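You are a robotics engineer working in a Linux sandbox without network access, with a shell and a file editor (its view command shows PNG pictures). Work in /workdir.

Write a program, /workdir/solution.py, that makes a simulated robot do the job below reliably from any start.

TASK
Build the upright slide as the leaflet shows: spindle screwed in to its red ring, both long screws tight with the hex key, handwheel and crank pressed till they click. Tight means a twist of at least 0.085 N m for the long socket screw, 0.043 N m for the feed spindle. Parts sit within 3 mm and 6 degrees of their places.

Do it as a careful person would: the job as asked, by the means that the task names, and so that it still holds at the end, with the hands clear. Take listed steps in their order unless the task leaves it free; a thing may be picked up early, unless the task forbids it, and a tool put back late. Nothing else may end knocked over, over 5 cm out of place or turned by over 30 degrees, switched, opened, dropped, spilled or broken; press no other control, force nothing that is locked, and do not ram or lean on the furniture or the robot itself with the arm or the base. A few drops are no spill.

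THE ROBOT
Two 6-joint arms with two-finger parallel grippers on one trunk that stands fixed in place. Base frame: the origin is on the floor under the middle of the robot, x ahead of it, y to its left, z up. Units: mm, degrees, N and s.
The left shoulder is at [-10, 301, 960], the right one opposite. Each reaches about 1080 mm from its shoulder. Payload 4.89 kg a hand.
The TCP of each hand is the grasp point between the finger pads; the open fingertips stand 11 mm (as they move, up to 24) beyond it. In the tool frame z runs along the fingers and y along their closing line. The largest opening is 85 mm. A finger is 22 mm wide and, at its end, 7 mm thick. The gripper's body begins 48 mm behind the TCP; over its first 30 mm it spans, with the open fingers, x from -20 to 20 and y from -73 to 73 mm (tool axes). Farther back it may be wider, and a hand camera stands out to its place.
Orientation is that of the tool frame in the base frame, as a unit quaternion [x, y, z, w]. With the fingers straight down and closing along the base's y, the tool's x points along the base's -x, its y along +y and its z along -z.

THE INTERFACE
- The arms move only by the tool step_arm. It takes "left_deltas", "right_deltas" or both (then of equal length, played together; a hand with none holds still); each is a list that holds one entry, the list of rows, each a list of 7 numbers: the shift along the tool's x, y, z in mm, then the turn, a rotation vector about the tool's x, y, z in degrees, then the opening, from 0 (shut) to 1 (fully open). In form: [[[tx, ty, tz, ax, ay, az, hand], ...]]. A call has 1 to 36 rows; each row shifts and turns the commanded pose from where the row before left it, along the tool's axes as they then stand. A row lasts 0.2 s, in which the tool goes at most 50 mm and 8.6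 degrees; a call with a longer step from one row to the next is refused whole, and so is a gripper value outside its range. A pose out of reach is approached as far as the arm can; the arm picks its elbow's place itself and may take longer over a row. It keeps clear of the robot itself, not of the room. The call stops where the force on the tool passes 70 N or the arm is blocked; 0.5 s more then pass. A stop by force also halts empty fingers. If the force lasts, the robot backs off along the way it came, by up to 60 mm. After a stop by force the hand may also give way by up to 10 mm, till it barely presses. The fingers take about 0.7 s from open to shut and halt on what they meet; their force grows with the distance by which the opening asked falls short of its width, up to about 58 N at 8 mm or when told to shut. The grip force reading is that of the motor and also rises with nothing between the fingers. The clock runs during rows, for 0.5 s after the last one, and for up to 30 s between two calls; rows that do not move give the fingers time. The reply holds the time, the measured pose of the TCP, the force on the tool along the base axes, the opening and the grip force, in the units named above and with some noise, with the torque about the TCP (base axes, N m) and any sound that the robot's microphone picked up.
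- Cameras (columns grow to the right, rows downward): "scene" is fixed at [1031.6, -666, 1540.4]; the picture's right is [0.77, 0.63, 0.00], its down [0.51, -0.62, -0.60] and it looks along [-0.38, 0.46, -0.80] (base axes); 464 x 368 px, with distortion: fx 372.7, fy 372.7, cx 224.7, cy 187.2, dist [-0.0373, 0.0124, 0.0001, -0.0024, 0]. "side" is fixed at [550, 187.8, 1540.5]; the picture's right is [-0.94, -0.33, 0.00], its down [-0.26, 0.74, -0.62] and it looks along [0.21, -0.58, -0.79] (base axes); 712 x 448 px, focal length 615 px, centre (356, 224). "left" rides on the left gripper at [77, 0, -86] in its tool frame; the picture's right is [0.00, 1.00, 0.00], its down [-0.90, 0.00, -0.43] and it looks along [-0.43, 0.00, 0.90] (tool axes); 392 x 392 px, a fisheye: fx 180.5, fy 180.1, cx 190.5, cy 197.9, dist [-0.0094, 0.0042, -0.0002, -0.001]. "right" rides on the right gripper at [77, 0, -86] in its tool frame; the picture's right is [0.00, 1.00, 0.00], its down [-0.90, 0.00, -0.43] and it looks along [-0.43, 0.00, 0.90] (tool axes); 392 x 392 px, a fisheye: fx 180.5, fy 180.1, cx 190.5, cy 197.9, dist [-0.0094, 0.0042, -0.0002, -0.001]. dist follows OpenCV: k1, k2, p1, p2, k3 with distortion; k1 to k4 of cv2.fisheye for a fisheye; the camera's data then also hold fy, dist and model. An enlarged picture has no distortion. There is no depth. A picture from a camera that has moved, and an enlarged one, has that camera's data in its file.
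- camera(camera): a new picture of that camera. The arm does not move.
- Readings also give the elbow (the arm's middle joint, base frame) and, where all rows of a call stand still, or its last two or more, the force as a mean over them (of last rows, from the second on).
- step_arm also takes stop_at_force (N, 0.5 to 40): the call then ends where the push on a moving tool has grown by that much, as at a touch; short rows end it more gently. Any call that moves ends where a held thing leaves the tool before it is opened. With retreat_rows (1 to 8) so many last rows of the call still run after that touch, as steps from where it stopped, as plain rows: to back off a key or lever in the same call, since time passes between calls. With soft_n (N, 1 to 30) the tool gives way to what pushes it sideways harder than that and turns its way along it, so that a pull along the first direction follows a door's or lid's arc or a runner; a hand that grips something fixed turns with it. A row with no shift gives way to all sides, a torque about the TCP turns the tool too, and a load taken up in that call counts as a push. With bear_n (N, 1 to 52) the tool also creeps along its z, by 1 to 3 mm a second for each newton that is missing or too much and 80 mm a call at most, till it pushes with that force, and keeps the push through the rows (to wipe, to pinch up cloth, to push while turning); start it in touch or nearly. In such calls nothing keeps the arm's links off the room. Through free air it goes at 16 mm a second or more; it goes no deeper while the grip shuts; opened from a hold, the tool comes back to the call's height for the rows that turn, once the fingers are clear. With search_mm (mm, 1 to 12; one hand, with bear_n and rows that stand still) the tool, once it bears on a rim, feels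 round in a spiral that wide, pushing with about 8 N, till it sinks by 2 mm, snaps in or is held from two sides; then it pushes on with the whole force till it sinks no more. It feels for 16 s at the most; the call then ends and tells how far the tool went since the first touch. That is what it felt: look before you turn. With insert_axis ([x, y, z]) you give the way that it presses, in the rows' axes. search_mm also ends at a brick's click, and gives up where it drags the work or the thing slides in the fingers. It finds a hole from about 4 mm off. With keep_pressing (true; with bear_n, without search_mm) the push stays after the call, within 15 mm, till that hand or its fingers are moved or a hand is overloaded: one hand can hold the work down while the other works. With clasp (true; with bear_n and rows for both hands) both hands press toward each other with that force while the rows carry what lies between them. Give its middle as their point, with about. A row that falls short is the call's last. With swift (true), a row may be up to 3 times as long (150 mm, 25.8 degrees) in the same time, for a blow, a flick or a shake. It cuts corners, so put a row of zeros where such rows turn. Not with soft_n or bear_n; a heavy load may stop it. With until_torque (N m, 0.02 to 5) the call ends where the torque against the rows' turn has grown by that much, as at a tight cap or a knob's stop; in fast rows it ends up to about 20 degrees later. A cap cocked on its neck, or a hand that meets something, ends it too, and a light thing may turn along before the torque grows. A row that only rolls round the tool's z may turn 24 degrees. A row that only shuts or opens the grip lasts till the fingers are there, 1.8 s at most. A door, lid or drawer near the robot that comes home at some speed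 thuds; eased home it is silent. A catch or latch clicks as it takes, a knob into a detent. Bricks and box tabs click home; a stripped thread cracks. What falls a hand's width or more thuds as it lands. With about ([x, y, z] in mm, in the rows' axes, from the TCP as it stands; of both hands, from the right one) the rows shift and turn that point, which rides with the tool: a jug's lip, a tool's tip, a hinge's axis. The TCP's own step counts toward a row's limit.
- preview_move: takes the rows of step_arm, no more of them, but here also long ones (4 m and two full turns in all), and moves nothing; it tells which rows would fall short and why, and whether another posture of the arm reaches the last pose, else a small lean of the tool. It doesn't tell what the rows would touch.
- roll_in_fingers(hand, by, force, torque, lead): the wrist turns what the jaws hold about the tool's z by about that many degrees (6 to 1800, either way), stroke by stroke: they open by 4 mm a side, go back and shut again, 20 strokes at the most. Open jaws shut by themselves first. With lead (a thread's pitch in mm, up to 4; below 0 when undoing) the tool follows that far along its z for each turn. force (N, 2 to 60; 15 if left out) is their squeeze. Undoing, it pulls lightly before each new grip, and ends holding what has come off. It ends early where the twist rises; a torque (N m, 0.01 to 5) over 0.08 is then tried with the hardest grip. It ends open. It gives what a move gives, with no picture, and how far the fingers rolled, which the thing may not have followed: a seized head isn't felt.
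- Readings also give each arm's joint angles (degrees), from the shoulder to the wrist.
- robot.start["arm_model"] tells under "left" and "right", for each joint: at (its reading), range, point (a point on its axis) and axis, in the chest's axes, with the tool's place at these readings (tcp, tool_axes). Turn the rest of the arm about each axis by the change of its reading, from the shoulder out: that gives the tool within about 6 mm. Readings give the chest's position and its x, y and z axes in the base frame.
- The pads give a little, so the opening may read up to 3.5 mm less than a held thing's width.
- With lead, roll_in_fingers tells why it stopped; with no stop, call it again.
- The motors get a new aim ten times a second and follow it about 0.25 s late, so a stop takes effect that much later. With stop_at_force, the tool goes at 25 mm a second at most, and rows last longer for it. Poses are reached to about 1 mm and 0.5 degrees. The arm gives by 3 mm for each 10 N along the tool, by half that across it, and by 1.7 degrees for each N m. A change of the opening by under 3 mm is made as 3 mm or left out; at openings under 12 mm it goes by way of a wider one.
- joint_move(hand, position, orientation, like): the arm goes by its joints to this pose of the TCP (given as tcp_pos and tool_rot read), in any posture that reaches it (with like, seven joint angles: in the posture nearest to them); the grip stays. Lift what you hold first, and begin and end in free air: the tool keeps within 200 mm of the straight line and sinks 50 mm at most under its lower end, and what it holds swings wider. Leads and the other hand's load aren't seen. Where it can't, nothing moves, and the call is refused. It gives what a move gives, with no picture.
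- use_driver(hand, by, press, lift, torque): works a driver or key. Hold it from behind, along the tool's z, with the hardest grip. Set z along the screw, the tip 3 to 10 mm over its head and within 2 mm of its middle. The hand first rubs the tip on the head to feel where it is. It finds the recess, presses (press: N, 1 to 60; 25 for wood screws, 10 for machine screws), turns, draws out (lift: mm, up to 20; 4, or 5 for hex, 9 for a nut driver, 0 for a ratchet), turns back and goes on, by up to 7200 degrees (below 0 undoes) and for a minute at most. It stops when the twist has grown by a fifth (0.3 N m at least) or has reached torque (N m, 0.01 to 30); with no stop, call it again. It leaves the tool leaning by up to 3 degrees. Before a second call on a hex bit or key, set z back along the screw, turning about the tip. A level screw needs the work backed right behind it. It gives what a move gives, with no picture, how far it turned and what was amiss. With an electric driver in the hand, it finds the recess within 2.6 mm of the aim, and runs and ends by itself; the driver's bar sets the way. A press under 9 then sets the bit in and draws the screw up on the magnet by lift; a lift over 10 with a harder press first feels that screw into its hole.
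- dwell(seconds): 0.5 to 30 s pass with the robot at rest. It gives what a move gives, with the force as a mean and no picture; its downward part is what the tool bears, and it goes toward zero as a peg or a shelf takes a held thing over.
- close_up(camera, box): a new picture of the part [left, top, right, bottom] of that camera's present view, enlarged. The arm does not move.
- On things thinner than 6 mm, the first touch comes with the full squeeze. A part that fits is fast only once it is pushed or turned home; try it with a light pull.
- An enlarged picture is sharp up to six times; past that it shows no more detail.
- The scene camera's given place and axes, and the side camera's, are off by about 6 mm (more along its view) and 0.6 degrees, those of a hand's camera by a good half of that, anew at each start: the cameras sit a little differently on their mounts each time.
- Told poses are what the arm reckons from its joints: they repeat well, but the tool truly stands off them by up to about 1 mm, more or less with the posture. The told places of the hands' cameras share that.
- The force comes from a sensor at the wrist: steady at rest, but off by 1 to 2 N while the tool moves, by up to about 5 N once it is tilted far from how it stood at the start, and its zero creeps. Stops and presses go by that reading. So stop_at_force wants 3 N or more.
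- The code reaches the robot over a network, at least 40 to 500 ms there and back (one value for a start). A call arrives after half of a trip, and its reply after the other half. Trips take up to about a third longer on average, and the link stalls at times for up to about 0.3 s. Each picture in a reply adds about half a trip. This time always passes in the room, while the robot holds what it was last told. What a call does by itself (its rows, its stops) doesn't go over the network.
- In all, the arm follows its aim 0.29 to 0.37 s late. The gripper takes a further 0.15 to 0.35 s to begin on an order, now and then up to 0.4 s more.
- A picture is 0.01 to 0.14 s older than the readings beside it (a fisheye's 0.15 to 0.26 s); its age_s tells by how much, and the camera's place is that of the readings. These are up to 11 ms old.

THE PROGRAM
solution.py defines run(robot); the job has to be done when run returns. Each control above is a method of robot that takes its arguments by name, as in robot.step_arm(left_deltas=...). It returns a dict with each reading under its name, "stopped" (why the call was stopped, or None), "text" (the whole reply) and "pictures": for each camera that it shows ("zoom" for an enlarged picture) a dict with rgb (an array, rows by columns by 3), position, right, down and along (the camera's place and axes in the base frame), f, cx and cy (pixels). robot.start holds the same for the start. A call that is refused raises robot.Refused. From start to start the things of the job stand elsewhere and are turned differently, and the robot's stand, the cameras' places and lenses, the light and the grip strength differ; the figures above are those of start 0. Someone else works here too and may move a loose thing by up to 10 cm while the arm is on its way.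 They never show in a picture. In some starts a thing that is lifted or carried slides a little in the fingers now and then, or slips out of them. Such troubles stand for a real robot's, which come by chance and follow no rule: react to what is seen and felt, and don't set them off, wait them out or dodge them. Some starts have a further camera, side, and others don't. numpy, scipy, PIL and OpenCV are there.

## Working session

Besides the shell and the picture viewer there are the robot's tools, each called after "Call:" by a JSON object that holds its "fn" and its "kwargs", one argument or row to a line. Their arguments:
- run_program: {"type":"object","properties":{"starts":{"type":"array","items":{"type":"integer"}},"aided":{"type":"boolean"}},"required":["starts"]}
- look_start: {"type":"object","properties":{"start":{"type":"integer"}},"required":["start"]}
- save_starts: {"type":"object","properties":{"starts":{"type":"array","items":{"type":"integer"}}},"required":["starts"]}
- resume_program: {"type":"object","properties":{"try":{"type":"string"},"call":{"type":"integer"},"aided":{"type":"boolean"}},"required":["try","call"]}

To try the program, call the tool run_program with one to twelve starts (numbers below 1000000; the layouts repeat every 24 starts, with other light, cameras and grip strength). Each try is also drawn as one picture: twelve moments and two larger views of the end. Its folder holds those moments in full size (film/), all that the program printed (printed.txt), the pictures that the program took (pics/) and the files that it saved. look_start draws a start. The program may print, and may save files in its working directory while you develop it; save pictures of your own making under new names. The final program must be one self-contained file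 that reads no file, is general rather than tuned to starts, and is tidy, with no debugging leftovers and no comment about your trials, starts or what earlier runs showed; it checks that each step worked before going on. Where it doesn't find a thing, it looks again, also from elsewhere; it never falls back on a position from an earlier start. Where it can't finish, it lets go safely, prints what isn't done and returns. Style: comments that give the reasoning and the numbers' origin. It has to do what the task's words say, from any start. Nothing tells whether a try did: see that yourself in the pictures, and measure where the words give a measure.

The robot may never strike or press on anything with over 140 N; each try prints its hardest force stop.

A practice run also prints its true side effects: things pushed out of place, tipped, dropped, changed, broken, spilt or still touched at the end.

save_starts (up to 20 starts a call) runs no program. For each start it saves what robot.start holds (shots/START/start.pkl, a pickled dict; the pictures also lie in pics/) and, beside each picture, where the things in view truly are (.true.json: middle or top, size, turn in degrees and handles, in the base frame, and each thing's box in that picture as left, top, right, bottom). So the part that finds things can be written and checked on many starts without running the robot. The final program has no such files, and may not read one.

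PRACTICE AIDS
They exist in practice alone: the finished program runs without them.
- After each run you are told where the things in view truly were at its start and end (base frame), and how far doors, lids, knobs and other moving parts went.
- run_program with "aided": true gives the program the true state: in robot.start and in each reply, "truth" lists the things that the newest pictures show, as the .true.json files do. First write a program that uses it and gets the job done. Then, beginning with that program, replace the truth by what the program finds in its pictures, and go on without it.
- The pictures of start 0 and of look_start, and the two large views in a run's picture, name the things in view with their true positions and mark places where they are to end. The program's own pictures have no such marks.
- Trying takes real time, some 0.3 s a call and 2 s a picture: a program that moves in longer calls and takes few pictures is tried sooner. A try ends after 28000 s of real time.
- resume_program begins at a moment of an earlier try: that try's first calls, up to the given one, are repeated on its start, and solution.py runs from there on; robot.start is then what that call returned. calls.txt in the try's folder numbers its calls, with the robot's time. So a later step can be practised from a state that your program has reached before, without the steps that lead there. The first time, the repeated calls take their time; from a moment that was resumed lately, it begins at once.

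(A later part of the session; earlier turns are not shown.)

```bash
cd /workdir && wc -l p*.py && cat p6_job.py
```

```text
  289 p1_shapes.py
  254 p2_vision.py
  145 p3_bench.py
  455 p4_hand.py
   97 p5_grasp.py
  687 p6_job.py
   38 plan_test.py
 1965 total


# ------------------------------------------------------------------------------------ finding

class Lookout:
    """Keeps what is known of the bench up to date."""

    def __init__(self, robot):
        self.robot, self.bench = robot, Bench()
        self.hands = [Hand(robot, name, self.bench) for name in ("left", "right")]
        self.hands[0].other, self.hands[1].other = self.hands[::-1]
        self.hand = None  # the one that works
        self.built = []  # the foot and what has been fitted
        self.lost = []  # the kinds of part whose places aren't known
        self.pictures = []  # of surveys that did not find them all
        self.setbacks = 0

    def named(self, kind):
        return [part for part in self.bench.parts if part.name == kind]

    @property
    def foot(self):
        return self.named("foot")[0]

    @property
    def key(self):
        return self.named("key")[0]

    def find_bench(self):
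        """Finds the racks, picks the nearer arm for the work and calibrates its camera."""
        pictures, bench = self.robot.start["pictures"], self.bench
        if self.setbacks:
            for hand in self.hands:
                hand.draw_in()
            pictures = {name: self.robot.camera(camera=name)["pictures"][name] for name in pictures}
        score, frame = rack_guesses([Picture(data) for data in pictures.values()])[0]
        if score < 0.15:
            raise Setback("the racks are not to be seen")
        bench.set_frame(frame)
        middle = carry(frame, [*(MAT_LOW + MAT_HIGH) / 2, 0])
        hand = self.hand = min(self.hands, key=lambda hand: length(hand.shoulder - middle))
        hand.other.park()
        hand.set_fingers(0)
        picture = hand.look(Thing(RACKS, frame).middle, 230, 270)

        def fit_racks(frame, plays):
            found = match(picture, Thing(RACKS, frame), plays)
            if found.quality < 0.5:
                raise Setback("the racks are not where they seemed to be")
            bench.set_frame(found.pose)

        def column_tops():
            return np.array([column.position + column.shape.high * Z for column in self.named("column")])

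        fit_racks(frame, flat_play(Thing(RACKS, frame).middle, 30, 6) + [Play(Z, 8)])
        sightings = hand.sight(column_tops())
        tops = hand.calibrate(sightings, column_tops(), height_error=10)
        # Pictures give the height to 2 mm only, which is too coarse for the flat parts.
        tops += hand.touch(tops[0]) * Z
        hand.rise(15)
        tops = hand.calibrate(sightings, tops, height_error=0.1)
        picture.pose = picture.tool @ hand.mount
        fit_racks(shift((tops - column_tops()).mean(0)) @ bench.frame, flat_play(tops.mean(0), 1, 2))
        self.lost = list(LOOSE_PARTS)

    def overview(self):
        """Pictures that cover the mat; after a setback they are taken from other places."""
        self.bench.unsurveyed = True
        if self.hand.held is None:
            self.hand.set_fingers(0)
        aside = 40 * upright((0, 0, 0), 140 * self.setbacks)[:3, 0] * (self.setbacks > 0)
        pictures = []
        for row, y in enumerate((60, -170, -400)):
            for x in (10, 190)[::(-1) ** row]:
                pose = self.hand.view(carry(self.bench.frame, aside + [x, y, 0]), 290, 320)
                if pose is not None:
                    self.hand.travel(pose)
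                    pictures.append(self.hand.snap(around(carry(self.bench.frame, aside + [x, y, 0]), 290)))
        return pictures

    def survey(self):
        """Looks over the mat for the parts whose places aren't known, the large ones first."""
        self.pictures = self.pictures[-12:] + self.overview()
        for kind in sorted(self.lost, key=lambda kind: -np.prod(SHAPES[kind].high - SHAPES[kind].low)):
            part = self.bench.recognise(self.pictures, kind, [resting(kind, 90 * (kind == "crank"))])
            if part is not None:
                self.bench.parts.append(part)
                self.lost.remove(kind)
        if self.lost:
            missing = ", ".join(self.lost)
            # It may have been taken for another part, so the next survey starts afresh.
            for part in self.loose():
                self.lose(part)
            raise Setback(f"not found: {missing}")
        self.bench.unsurveyed, self.pictures = False, []

    def loose(self):
        """The parts that lie on the mat."""
        return [part for part in self.bench.parts
                if part not in self.built and part is not self.hand.held and not part.hole]

    def lose(self, part):
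        self.bench.parts.remove(part)
        self.lost.append(part.name)

    def inspect(self, part):
        """Measures a part that is not yet fitted from straight above."""
        top = part.middle + (part.corners()[:, 2].max() - part.middle[2]) * Z
        field = 2 * length(part.corners()[:, :2] - top[:2]).max() + 20
        picture = self.hand.look(top, field, max(160, 1.45 * field)).behind(self.bench.known)
        if part.hole:
            pivot = carry(part.pose, part.hole.depth / 2 * Z)
            plays = [Play(Z, 12, pivot)] * (part.name == "key")
            found = match(picture, part, plays + [Play(axis, 3.5, pivot) for axis in (X, Y)])
        else:
            found = match_lying(picture, part, 11, 8, either_way=part.name in ("table", "crank"))
        if found.quality < 0.6:
            if not part.hole:
                self.lose(part)
            raise Setback(f"the {part.name} is not where it was")
        part.pose = found.pose
        if part.name == "handwheel":
            hole = shift([CRANK_OFFSET, 0, part.shape.high[2]])
            spin = max(range(0, 360, 3),
                       key=lambda spin: edge_fit(picture, Thing(CRANK_HOLE, part.pose @ turn(Z, spin) @ hole)))
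            part.pose = part.pose @ turn(Z, spin)
            part.pose = match(picture, part, [Play(Z, 3, part.position)]).pose

    def read_label(self, foot):
        """Turns the foot's frame so that the white label is on its -y side."""
        flanks = np.array([[x, -38, z] for x in range(-24, 25, 4) for z in (9, 11, 13)])
        nearer_first = sorted((foot.pose, foot.pose @ turn(Z, 180)),
                              key=lambda pose: length(carry(pose, -38 * Y) - self.hand.shoulder))
        for pose in nearer_first:
            points = carry(pose, flanks)
            try:
                picture = self.hand.look(points.mean(0), 90, 200, bearing=heading(-pose[:3, 1]), tilts=(35, 25, 45))
            except Setback:
                continue
            others = [thing for thing in self.bench.known if thing is not foot]
            points = points[in_sight(points, picture.eye, picture.blockers + others)]
            if len(points) > len(flanks) / 2:
                white, blue = (picture.likeness(colour, points).mean() for colour in (LABEL, FOOT_FLANK))
                if max(white, blue) > 0.3 and max(white, blue) > 3 * min(white, blue):
                    foot.pose = pose if white > blue else pose @ turn(Z, 180)
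                    return
        raise Setback("the foot's label could not be made out")

    def track_foot(self, like=None):
        """Measures the foot afresh and moves all that is built with it."""
        foot = self.foot
        picture = self.hand.look(foot.position + 22 * Z, 170, 250, like)
        found = match(picture.behind(self.bench.parts), foot, flat_play(foot.middle, 8, 5))
        pose = found.pose if found.quality > 0.6 else self.search_foot()
        motion = pose @ inverse(foot.pose)
        for part in self.built:
            part.pose = motion @ part.pose
        if found.quality <= 0.6:
            raise Setback("the foot was not where it had been")

    def search_foot(self):
        """The pose of a foot that has been pushed aside, which is taken to turn it but little."""
        pictures, was = self.overview(), self.foot.pose
        found = self.bench.recognise(pictures, "foot", [np.eye(4)], instead_of=self.built)
        if found is None:
            raise Setback("the foot is not to be found")
        self.bench.unsurveyed = False
        return found.pose if found.pose[:3, 0] @ was[:3, 0] > 0 else found.pose @ turn(Z, 180)

    def aim(self, marks, like):
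        """The motion that takes these faces from where they should be to where they are seen."""
        expected = np.array([mark.position for mark in marks])
        middle = expected.mean(0)
        picture = self.hand.look(middle, 45 + length(expected[-1] - expected[0]), 140, like).behind(self.built)
        found = [match(picture, mark, flat_play(mark.position, 4.5)) for mark in marks]
        if min(mark.quality for mark in found) < 0.5:
            raise Setback("the seat is not to be seen")
        seen = np.array([mark.pose[:3, 3] for mark in found])
        spin = wrapped(heading(seen[-1] - seen[0]) - heading(expected[-1] - expected[0]))
        return shift(seen.mean(0) - middle) @ turn(Z, spin, middle)


# ----------------------------------------------------------------------------------- handling

NUDGES = [0 * X] + [0.8 * upright((0, 0, 0), angle)[:3, 0] for angle in (0, 120, 240, 60, 180, 300)]
HEIGHT_SLACK = 2.0  # felt heights repeat to 0.7 mm, and the arm is off by up to 1 mm
ANY_LEAN = (0, 15, -15, 25, -25, 35, -35, 45, -45, 55, -55)


class Handler(Lookout):
    """Picks parts up and puts them down."""

    def __init__(self, robot):
        super().__init__(robot)
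        self.bad_grasps = []  # the tool's poses at grasps that have just gone wrong
        self.origin = None  # the pose and hole from which the held part was taken

    def plans(self, part, places, lift):
        """The grasps with which a part can be taken up and fitted at one of the places."""
        leans = (0, 10, -10) if part.pose[2, 2] > 0.9 else (20, -20, 35, -35, 45, -45)
        verdicts = {}
        for grasp in grasps(self.hand, part, leans, GRIPS[part.name].ways[:1]):
            # Grasps that differ only by a round part's own spin fare alike at the places.
            kind = (grasp.hold[:3, 2:] if len(places) > 2 else grasp.hold[:3]).round(1) + 0.0
            if kind.tobytes() not in verdicts:
                verdicts[kind.tobytes()] = best_placing(self.hand, part, grasp.hold, grasp.width, places, lift)
            if verdicts[kind.tobytes()] is not None:
                yield grasp

    def is_usable(self, grasp):
        """Whether there is a way to a grasp and it is unlike those that have gone wrong."""
        return (all(length(rotation_between(grasp.pose, pose)) > 15 for pose in self.bad_grasps[-2:])
                and self.hand.route(self.approach(grasp)) is not None)

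    def approach(self, grasp):
        return self.hand.raised(shift(HOVER * Z) @ grasp.pose, grasp.pose[2, 3] + HOVER + 15)

    def fetch(self, part, places, lift):
        """Takes up a part such that it can be fitted at one of the places from `lift` above."""
        for _ in range(4):
            self.inspect(part)
            grasp = next(filter(self.is_usable, itertools.islice(self.plans(part, places, lift), 10)), None)
            if grasp is not None:
                return self.pick(part, grasp)
            if part.hole:
                break
            self.relocate(part, lambda: any(self.plans(part, places, lift)))
        self.bad_grasps.clear()
        raise Setback(f"no way to take hold of the {part.name}")

    def pick(self, part, grasp):
        hand, hole = self.hand, part.hole
        hand.travel(self.approach(grasp))
        hand.set_fingers(grasp.opening)
        hand.settle(shift(HOVER * Z) @ grasp.pose, within=0.5)
        self.bad_grasps.append(grasp.pose)
        if hand.lower(hand.pose[2, 3] - grasp.pose[2, 3], force=6, step=2.5):
            short = hand.pose[2, 3] - grasp.pose[2, 3]
            hand.rise(1 if short < 2 else HOVER)
            if short >= 2:
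                raise Setback(f"the fingers met something above the {part.name}")
        hand.set_fingers(0)
        if not -4 < hand.width - grasp.width < 2.5:
            hand.set_fingers(grasp.opening)
            hand.rise(HOVER)
            raise Setback(f"the fingers did not close on the {part.name}")
        self.bad_grasps.clear()
        self.origin = part.pose, hole
        # Closing has centred the part between the pads.
        hold = inverse(hand.pose) @ part.pose
        hand.held, part.hole = part, None
        hand.hold = hand.rough_hold = shift(-(hold - grasp.hold)[1, 3] * Y) @ hold
        lift = hole.depth + 10 if hole else 18
        if hole and not hand.posture(shift(lift * Z) @ hand.pose):
            hand.line(self.tipping(hole) @ hand.pose)
        hand.rise(lift, step=8)

    def tipping(self, hole):
        """The lean toward the shoulder that a hole in the rack allows; it adds 8 mm to the reach."""
        inward = (self.hand.shoulder - hole.pose[:3, 3]) * [1, 1, 0]
        return turn(np.cross(Z, inward / length(inward)), 1.5, carry(hole.pose, hole.depth / 2 * Z))

    def free_places(self, part):
        """Poses on the mat and well in reach; near and roomy ones come first."""
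        spots = carry(self.bench.frame, [[x, y, 0] for x in range(-40, 250, 25) for y in range(-440, 140, 25)])
        reach = length((spots - self.hand.shoulder)[:, :2])
        room = self.bench.room(spots, [part]) - np.sort(part.shape.high - part.shape.low)[1] / 2
        usable = (reach > 520) & (reach < 840) & (room > 12)
        cost = length(spots - part.middle) - 6 * np.minimum(room, 60) + 2 * np.maximum(reach - 760, 0)
        pose = moved_to(part.pose, part.position - part.middle * [1, 1, 0])
        return [upright(spot * [1, 1, 0], spin) @ pose for spot in spots[usable][np.argsort(cost[usable])][:60]
                for spin in sorted(range(-150, 181, 30), key=abs)]

    def any_grasps(self, part):
        """A few grasps that will do for moving a part, the hand leaning as far as it must."""
        return [grasp for way in GRIPS[part.name].ways
                for grasp in itertools.islice(grasps(self.hand, part, ANY_LEAN, [way]), 6)]

    def find_move(self, part, suits, places=None):
        """A grasp and a place with which a loose part can be moved to where it `suits`, or None."""
        options = list(itertools.islice(filter(self.is_usable, self.any_grasps(part)), 6))
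        for place in (places or self.free_places(part)) * bool(options):
            if self.bench.gap(part, place) > 10:
                grasp = next((grasp for grasp in options if best_placing(
                    self.hand, part, grasp.hold, grasp.width, [place], HOVER) is not None), None)
                if grasp is not None and suppose(part, place, suits):
                    return grasp, place
        return None

    def move(self, part, suits):
        """Moves a loose part that has just been inspected to where it `suits`; False if it can't."""
< truncated lines 301-396 >
...       hand = self.hand
        part, hand.held = hand.held, None
        hand.set_fingers(min(hand.width + 2 * RELEASE_GAP + 1, FULL_OPENING))
        part.pose = place
        hand.back_off()

    def set_down(self, places):
        """Puts the held part on the mat, at the first of the places that has room for the hand."""
        hand = self.hand
        place = next((place for place in places if best_placing(
            hand, hand.held, hand.hold, hand.width, [place], HOVER) is not None), None)
        if place is None:
            raise Setback(f"no room to put the {hand.held.name} down")
        hand.travel(shift(14 * Z) @ place @ inverse(hand.hold))
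        hand.measure_hold()
        hand.settle(shift(10 * Z) @ place @ inverse(hand.hold), within=1)
        if not hand.lower(20, force=6, step=1.6):
            raise Setback("the mat was not felt")
        self.let_go(place)

    def stand(self, part, holes, spins=EVERY_SPIN):
        """Stands a part in the first of these holes that the hand can get at."""
        hand = self.hand
        for hole in holes:
            places = [lean @ hole.pose @ turn(Z, spin) for lean in (np.eye(4), self.tipping(hole)) for spin in spins]
            if hand.held is not part and any(self.plans(part, places, hole.depth + 12)) or not part.hole and not hand.held:
                self.fetch(part, places, hole.depth + 12)
            if hand.held is part:
                place = best_placing(hand, part, hand.hold, hand.width, places, hole.depth + 12)
                if place is not None:
                    mouth = Thing(hole.mouth, hole.pose @ shift(hole.depth * Z))
                    place = self.aim([mouth], place @ inverse(hand.hold)) @ place
                    self.lower_onto(place, hole.depth)
                    part.hole = hole
                    return self.let_go(place)
        raise Setback(f"no hole to stand the {part.name} in")

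    def return_key(self):
        """Puts the key back as it stood at first, unless it is there."""
        key, home = self.key, self.bench.holes["key"][0]
        if key.hole is not home or length(rotation_between(key.pose, home.pose)) > 20:
            self.stand(key, [home], [0])

    def put_away(self):
        """Frees the hand of what it holds."""
        part = self.hand.held
        if part is None:
            return
        if part.name in RACK_HOLES:
            return self.stand(part, self.bench.free_holes(part.name))
        rest = upright(part.middle * [1, 1, 0] + self.bench.height * Z) @ resting(part.name, 90 * (part.name == "crank"))
        self.set_down(self.free_places(Thing(part.shape, rest)))


# ---------------------------------------------------------------------------------------- job

# Where a part goes on the foot: its x, the height of its underside when home and when it first
# meets its seat, the faces to aim by with their x and height, and the ways it may be turned.
Seat = namedtuple("Seat", "kind x home entry marks spins", defaults=[EVERY_SPIN])
COLUMN_TOPS = [(COLUMN_TOP, x, 112) for x in BOTH_COLUMNS]
COLUMN_SEATS = [Seat("column", x, 12, 22, [(FOOT_HOLE, x, 22)]) for x in BOTH_COLUMNS]
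RING_SEATS = [Seat("buffer ring", x, 22, 112, [(COLUMN_TOP, x, 112)]) for x in BOTH_COLUMNS]
TABLE_SEAT = Seat("table", 0, 30, 112, COLUMN_TOPS, [0])
SPINDLE_SEAT = Seat("spindle", 0, 70, 72, [(NUT_MOUTH, 0, 72)])
THRUST_SEAT = Seat("thrust ring", 0, 104.5, 146, COLUMN_TOPS)
PLATE_SEAT = Seat("head plate", 0, 108, 146, COLUMN_TOPS, [0, 180])
SCREW_SEATS = [Seat("screw", x, 12, 124, [(PLATE_HOLE, x, 124)]) for x in BOTH_COLUMNS]
COLLAR_SEAT = Seat("collar", 0, 124, 146, [(SPINDLE_TOP, 0, 146)])
WHEEL_SEAT = Seat("handwheel", 0, 138.2, 146, [(COLLAR_TOP, 0, 136)], [0])
CRANK_SEAT = Seat("crank", CRANK_OFFSET, 146, 153, [(CRANK_HOLE, CRANK_OFFSET, 153)])
RING_FALL = 24  # the palm would meet the column's top 18 mm before a buffer ring is down
# Threads: the way down to the stop, the pitch, and a twist of about twice what counts as tight.
SPINDLE_TRAVEL, SPINDLE_PITCH, SPINDLE_TWIST = 9.0, 1.5, 0.1
SCREW_TRAVEL, SCREW_PITCH, SCREW_TWIST, SOCKET_DEPTH = 6.0, 1.0, 0.15, 4.0
STROKE_START, STROKE = 160, 300  # five flats of the hexagon, so the key fits again where it began
PRESS_FORCES = (25, 38, 50)  # push fits take up to 45 N
ATTEMPTS = 6


class Job(Handler):
    """The steps of the leaflet."""

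    def has_room(self):
        """Whether the hand can fit the table, lift the screws in and turn the key where the foot stands."""
        hand, pose = self.hand, self.foot.pose
        obstacles = hand.obstacles(ignore=[self.foot])

        def is_clear(x, z, yaws, room):
            return (hand.clearance(pose @ tool_pose((x, 0, z), yaw), obstacles, 68, enough=room) >= room for yaw in yaws)

        yaws = heading(pose[:3, 3] - hand.shoulder) - heading(pose[:3, 0]) + np.arange(-150, 151, 60)
        return (all(all(is_clear(x, 230, yaws, 15)) and sum(is_clear(x, 310, yaws, 15)) > 3 for x in BOTH_COLUMNS)
                and any(is_clear(0, 73, (0, 180), 5)))

    def ready_foot(self):
        self.put_away()
        self.return_key()
        for _ in range(4):
            self.inspect(self.foot)
            if self.has_room():
                self.read_label(self.foot)
                self.built = [self.foot]
                return
            self.relocate(self.foot, self.has_room)
        raise Setback("no room round the foot")

    def bring(self, seat, fall=0):
        """Fetches a part and holds it on its seat, or `fall` above; returns its place."""
        hand, entry = self.hand, seat.entry - seat.home - fall

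        def places():
            return [self.foot.pose @ upright([seat.x, 0, seat.home + fall], spin) for spin in seat.spins]

        if hand.held is None or hand.held.name != seat.kind:
            self.put_away()
            self.return_key()
            self.fetch(next(part for part in self.named(seat.kind) if part not in self.built), places(), entry + 12)
        like = self.placing(places(), entry + 12) @ inverse(hand.hold)
        self.track_foot(like)
        marks = [Thing(shape, self.foot.pose @ shift([x, 0, z])) for shape, x, z in seat.marks]
        place = self.aim(marks, like) @ self.placing(places(), entry + 12)
        self.lower_onto(place, entry, is_rest=not fall)
        self.built.append(hand.held)
        return shift(-fall * Z) @ place

    def fit(self, seat, fall=0):
        self.let_go(self.bring(seat, fall))

    def screw_in_spindle(self):
        """Rolls the spindle in by hand until its red ring stops it, and feels that it is down."""
        hand, spindle = self.hand, self.built[-1]
        if hand.held is spindle and length(carry(hand.hold, [0 * Z, 70 * Z])[:, :2]).max() > 1.5:
            self.let_go(spindle.pose)  # the wrist has to roll about the spindle's own axis
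        if hand.held is not spindle:
            self.track_foot()
            self.close_round(spindle)
        hand.held = None
        for _ in range(5):
            stopped = hand.call("roll_in_fingers", hand=hand.name, by=1800, force=20,
                                torque=SPINDLE_TWIST, lead=SPINDLE_PITCH)
            if stopped:
                break
        hand.opening = hand.width
        hand.back_off()
        spindle.pose = self.foot.pose @ shift((SPINDLE_SEAT.home - SPINDLE_TRAVEL) * Z)
        proud = hand.touch(carry(spindle.pose, spindle.shape.high * Z))
        hand.rise(15)
        if not stopped or "twist" not in stopped or proud > HEIGHT_SLACK:
            spindle.pose = shift(max(proud, 0) * Z) @ spindle.pose
            raise Setback("the spindle is not down to its ring")

    def close_round(self, part):
        """Puts the open fingers round a fitted part."""
        hand = self.hand
        grasp = next(grasps(hand, part, [0], GRIPS[part.name].ways), None)
        if grasp is None:
            raise Setback(f"no room for the fingers round the {part.name}")
        hand.travel(shift(HOVER * Z) @ grasp.pose)
        hand.set_fingers(grasp.opening)
        hand.settle(shift(HOVER * Z) @ grasp.pose)
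        if hand.lower(HOVER, force=6, step=2.5):
            hand.rise(HOVER)
            raise Setback(f"the fingers met something above the {part.name}")

    def tighten(self, seat):
        """Brings the key over a screw and drives it down."""
        hand, key = self.hand, self.key
        spot = carry(self.foot.pose, seat.x * X)
        screw = min(self.named("screw"), key=lambda screw: length(screw.position - spot))

        def head():
            return carry(screw.pose, screw.shape.high * Z)

        if hand.held is not key:
            self.put_away()
            self.fetch(key, [upright(head(), spin) for spin in EVERY_SPIN], 15)
        self.track_foot()
        like = self.stroke_start(head())
        screw.pose = self.aim([Thing(SCREW_HEAD, shift(head()))], like) @ screw.pose
        self.check_hold()  # here, since the black tip would not show against the black plate
        if length(hand.hold[:2, 2]) > np.radians(3):
            self.put_away()
            raise Setback("the key has turned in the fingers")
        hand.travel(shift(15 * Z) @ self.stroke_start(head()))
        try:
            self.drive(screw, self.foot.position[2] + seat.home - SCREW_TRAVEL)
        finally:
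            hand.roll(-5)  # under twist the key might bind in the socket and lift the slide
            hand.rise(12, step=4, stop_at_force=20)

    def stroke_start(self, tip):
        """The tool's pose with the key's tip at this point and the wrist wound back for a stroke."""
        hand = self.hand
        pose = tool_pose(tip, heading(tip - hand.shoulder))
        for _ in range(3):
            pose = shift(tip - carry(pose, hand.hold[:3, 3])) @ pose
            posture = hand.posture(pose)
            if posture is None:
                raise Setback("the screw is out of reach")
            pose = pose @ turn(Z, posture[0] - STROKE_START)
        return shift(tip - carry(pose, hand.hold[:3, 3])) @ pose

    def drive(self, screw, bottom):
        """Turns a screw stroke by stroke until the twist rises with the screw at height `bottom`.

        The socket's countersink centres a tip that comes within 1 mm.  There the key takes the
        screw along by friction, and drops in as soon as their flats line up.  A stroke in which
        the key does not sink has missed the countersink, and the next is tried a little aside.
        """
        hand, key = self.hand, self.hand.held
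        aim = carry(screw.pose, screw.shape.high * Z)
        nudges = iter(NUDGES)
        tip = aim + 1.7 * next(nudges)
        for _ in range(20):
            hand.settle(self.stroke_start(tip + 4 * Z), hand.hold[:3, 3], within=0.5)
            hand.lower(16, force=4, step=1.5, soft_n=1.5)
            start, idle = key.position, hand.reading("torque")[2]
            stopped = hand.roll(STROKE, about=hand.hold[:3, 3].tolist(), bear_n=6, soft_n=2,
                                until_torque=0.7 * SCREW_TWIST)
            proud = key.position[2] + SOCKET_DEPTH - screw.shape.high[2] - bottom
            # A stop slackens the twist, so it is built up again and read at rest.
            for _ in range(5 if stopped and proud < HEIGHT_SLACK else 0):
                hand.roll(6, rest=3)
                if hand.reading("torque")[2] - idle > SCREW_TWIST:
                    screw.pose = shift((bottom - screw.position[2]) * Z) @ screw.pose
                    return
            if start[2] - key.position[2] > 0.45:
                screw.pose = shift(-min(STROKE / 360 * SCREW_PITCH, screw.position[2] - bottom) * Z) @ screw.pose
                tip = start * [1, 1, 0] + carry(screw.pose, screw.shape.high * Z) * Z
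            elif (nudge := next(nudges, None)) is not None:
                tip = (aim + 1.7 * nudge) * [1, 1, 0] + tip * Z
            else:
                break
            # The push has wound the arm up by 3 mm, which a lift has to make good as well.
            hand.play([[0, 0, -(SOCKET_DEPTH + 7) / 2, 0, 0, 0]] * 2)
            hand.roll(hand.side * hand.reading("joint angles")[-1] - STROKE_START)
        raise Setback("the screw does not come tight")

    def press(self):
        """Presses the part last fitted with shut fingertips, harder and harder until it clicks."""
        hand, part = self.hand, self.built[-1]
        hand.touch(carry(part.pose, part.shape.high * Z))
        hand.sounds.clear()
        for force in PRESS_FORCES:
            hand.play([np.zeros(6)] * 10, bear_n=force)
            if hand.sounds:
                break
        hand.back_off()
        if not hand.sounds:
            raise Setback(f"the {part.name} did not click")
        part.pose = shift(-1.2 * Z) @ part.pose

    def clear_hands(self):
        self.put_away()
        self.hand.travel(self.hand.raised(self.hand.pose, self.bench.height + 300))

    def steps(self):
        do = functools.partial
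        return [("finding the bench", self.find_bench),
                ("setting out the foot", self.ready_foot),
                *[("fitting a column", do(self.fit, seat)) for seat in COLUMN_SEATS],
                *[("fitting a buffer ring", do(self.fit, seat, RING_FALL)) for seat in RING_SEATS],
                ("fitting the table", do(self.fit, TABLE_SEAT)),
                ("starting the spindle", do(self.bring, SPINDLE_SEAT)),
                ("screwing the spindle in", self.screw_in_spindle),
                ("fitting the thrust ring", do(self.fit, THRUST_SEAT)),
                ("fitting the head plate", do(self.fit, PLATE_SEAT)),
                *[("putting a screw in", do(self.fit, seat)) for seat in SCREW_SEATS],
                *[("tightening a screw", do(self.tighten, seat)) for seat in SCREW_SEATS],
                ("putting the key back", self.return_key),
                ("fitting the collar", do(self.fit, COLLAR_SEAT)),
                ("fitting the handwheel", do(self.fit, WHEEL_SEAT)),
                ("pressing the handwheel home", self.press),
                ("fitting the crank", do(self.fit, CRANK_SEAT)),
                ("pressing the crank home", self.press),
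                ("clearing the hands", self.clear_hands)]

    def attempt(self, step):
        """Tries a step until it works; False if it never does."""
        for _ in range(ATTEMPTS):
            try:
                if self.lost:
                    self.survey()
                step()
                return True
            except Setback as trouble:
                print(f"  setback: {trouble}")
                self.setbacks += 1
                if isinstance(trouble, Dropped):
                    self.lose(trouble.part)
        return False


def run(robot):
    job = Job(robot)
    steps = job.steps()
    for number, (name, step) in enumerate(steps):
        if not job.attempt(step):
            print("Not done:", "; ".join(name for name, _ in steps[number:]))
            return
    print("The upright slide is built.")
```

```bash
cd /workdir && sed -n 298,400p p6_job.py
```

```text
    def relocate(self, part, suits):
        """Moves a loose part to where it `suits`, or else moves what stands in the way of that."""
        if self.move(part, suits):
            return
        home = self.key.pose

        def suits_later():
            return suppose(self.key, home, suits)

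        for other in sorted([self.key, *self.loose()], key=lambda other: length(other.middle - part.middle)):
            gone = shift(-500 * Z) @ other.pose
            found = other is not part and suppose(other, gone, lambda: self.find_move(part, suits_later))
            if found and other.hole:
                self.stand(self.key, self.spare_holes(part))
                self.inspect(part)
                self.move(part, suits_later)
                return self.return_key()
            if found:
                self.inspect(other)
                if self.move(other, lambda: self.find_move(part, suits, [found[1]])):
                    return
        self.bad_grasps.clear()
        raise Setback(f"the {part.name} is out of reach")

    def spare_holes(self, part):
        """Where the key can stand while a part is moved: in a screw's rack or in the loose head plate."""
        holes = self.bench.free_holes("screw")
        for plate in self.named("head plate"):
            if plate in self.loose() and plate is not part:
                self.inspect(plate)
                holes += [Hole(plate.pose @ shift(x * X), plate.shape.high[2], PLATE_HOLE) for x in BOTH_COLUMNS]
        return holes

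    def placing(self, places, lift):
        hand = self.hand
        place = best_placing(hand, hand.held, hand.hold, hand.width, places, lift)
        if place is None:
            raise Setback(f"no room to put the {hand.held.name} in place")
        return place

    def check_hold(self):
        """Measures the held part, against another background if it doesn't stand out."""
        hand = self.hand
        for spin in (None, 50, -100):
            if spin is not None:
                hand.travel(hand.raised(turn(Z, spin, hand.pose[:3, 3]) @ hand.pose, hand.pose[2, 3] + 20))
            if hand.measure_hold():
                return
        raise Setback(f"the {hand.held.name} is not to be made out in the fingers")

    def hover(self, place, height):
        """Brings the held part over a place, and measures it there: it may have slid on the way."""
        hand = self.hand
        for _ in range(3):
            before = hand.hold
            hand.travel(shift(height * Z) @ place @ inverse(hand.hold))
            self.check_hold()
            if length((hand.hold - before)[:3, 3]) < 2 and length(hand.held.position - place[:3, 3] - height * Z) < 4:
                return
        raise Setback(f"the {hand.held.name} does not stay put in the fingers")

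    def lower_onto(self, place, entry, is_rest=True):
        """Lowers the held part to a place that it starts to enter `entry` higher.

        The hand is sent well below a place where the part should come to rest, so that it is
        felt there.  If it is held up on the way, it is lifted a little and tried slightly aside.
        """
        hand, part = self.hand, self.hand.held
        self.hover(place, entry + 12)
        height, slack = entry + 1, min(3, 0.7 * entry)
        for nudge in NUDGES:
            hand.settle(shift(nudge + (height + 2) * Z) @ place @ inverse(hand.hold), hand.hold[:3, 3])
            hand.lower(height + 2 + 9 * is_rest, force=8, step=1.6, soft_n=3)
            height = part.position[2] - place[2, 3]
            if abs(height) < slack:
                return
            if height < 0:
                break
            if height > entry - slack:
                # A blow on the rim may have turned the part between the pads.
                hand.rise(5)
                hand.measure_hold()
        if part.name in ("spindle", "screw") and height < 10:
            # A thread catches at the first touch, and would bring the whole slide along.
            hand.line(turn(Z, 100, part.position) @ hand.pose)
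        hand.rise(entry + 12 - height, step=5)
        raise Setback(f"the {part.name} does not go home")

    def let_go(self, place):
        hand = self.hand
        part, hand.held = hand.held, None
        hand.set_fingers(min(hand.width + 2 * RELEASE_GAP + 1, FULL_OPENING))
        part.pose = place
        hand.back_off()

    def set_down(self, places):
        """Puts the held part on the mat, at the first of the places that has room for the hand."""
        hand = self.hand
        place = next((place for place in places if best_placing(
            hand, hand.held, hand.hold, hand.width, [place], HOVER) is not None), None)
        if place is None:
            raise Setback(f"no room to put the {hand.held.name} down")
        hand.travel(shift(14 * Z) @ place @ inverse(hand.hold))
```

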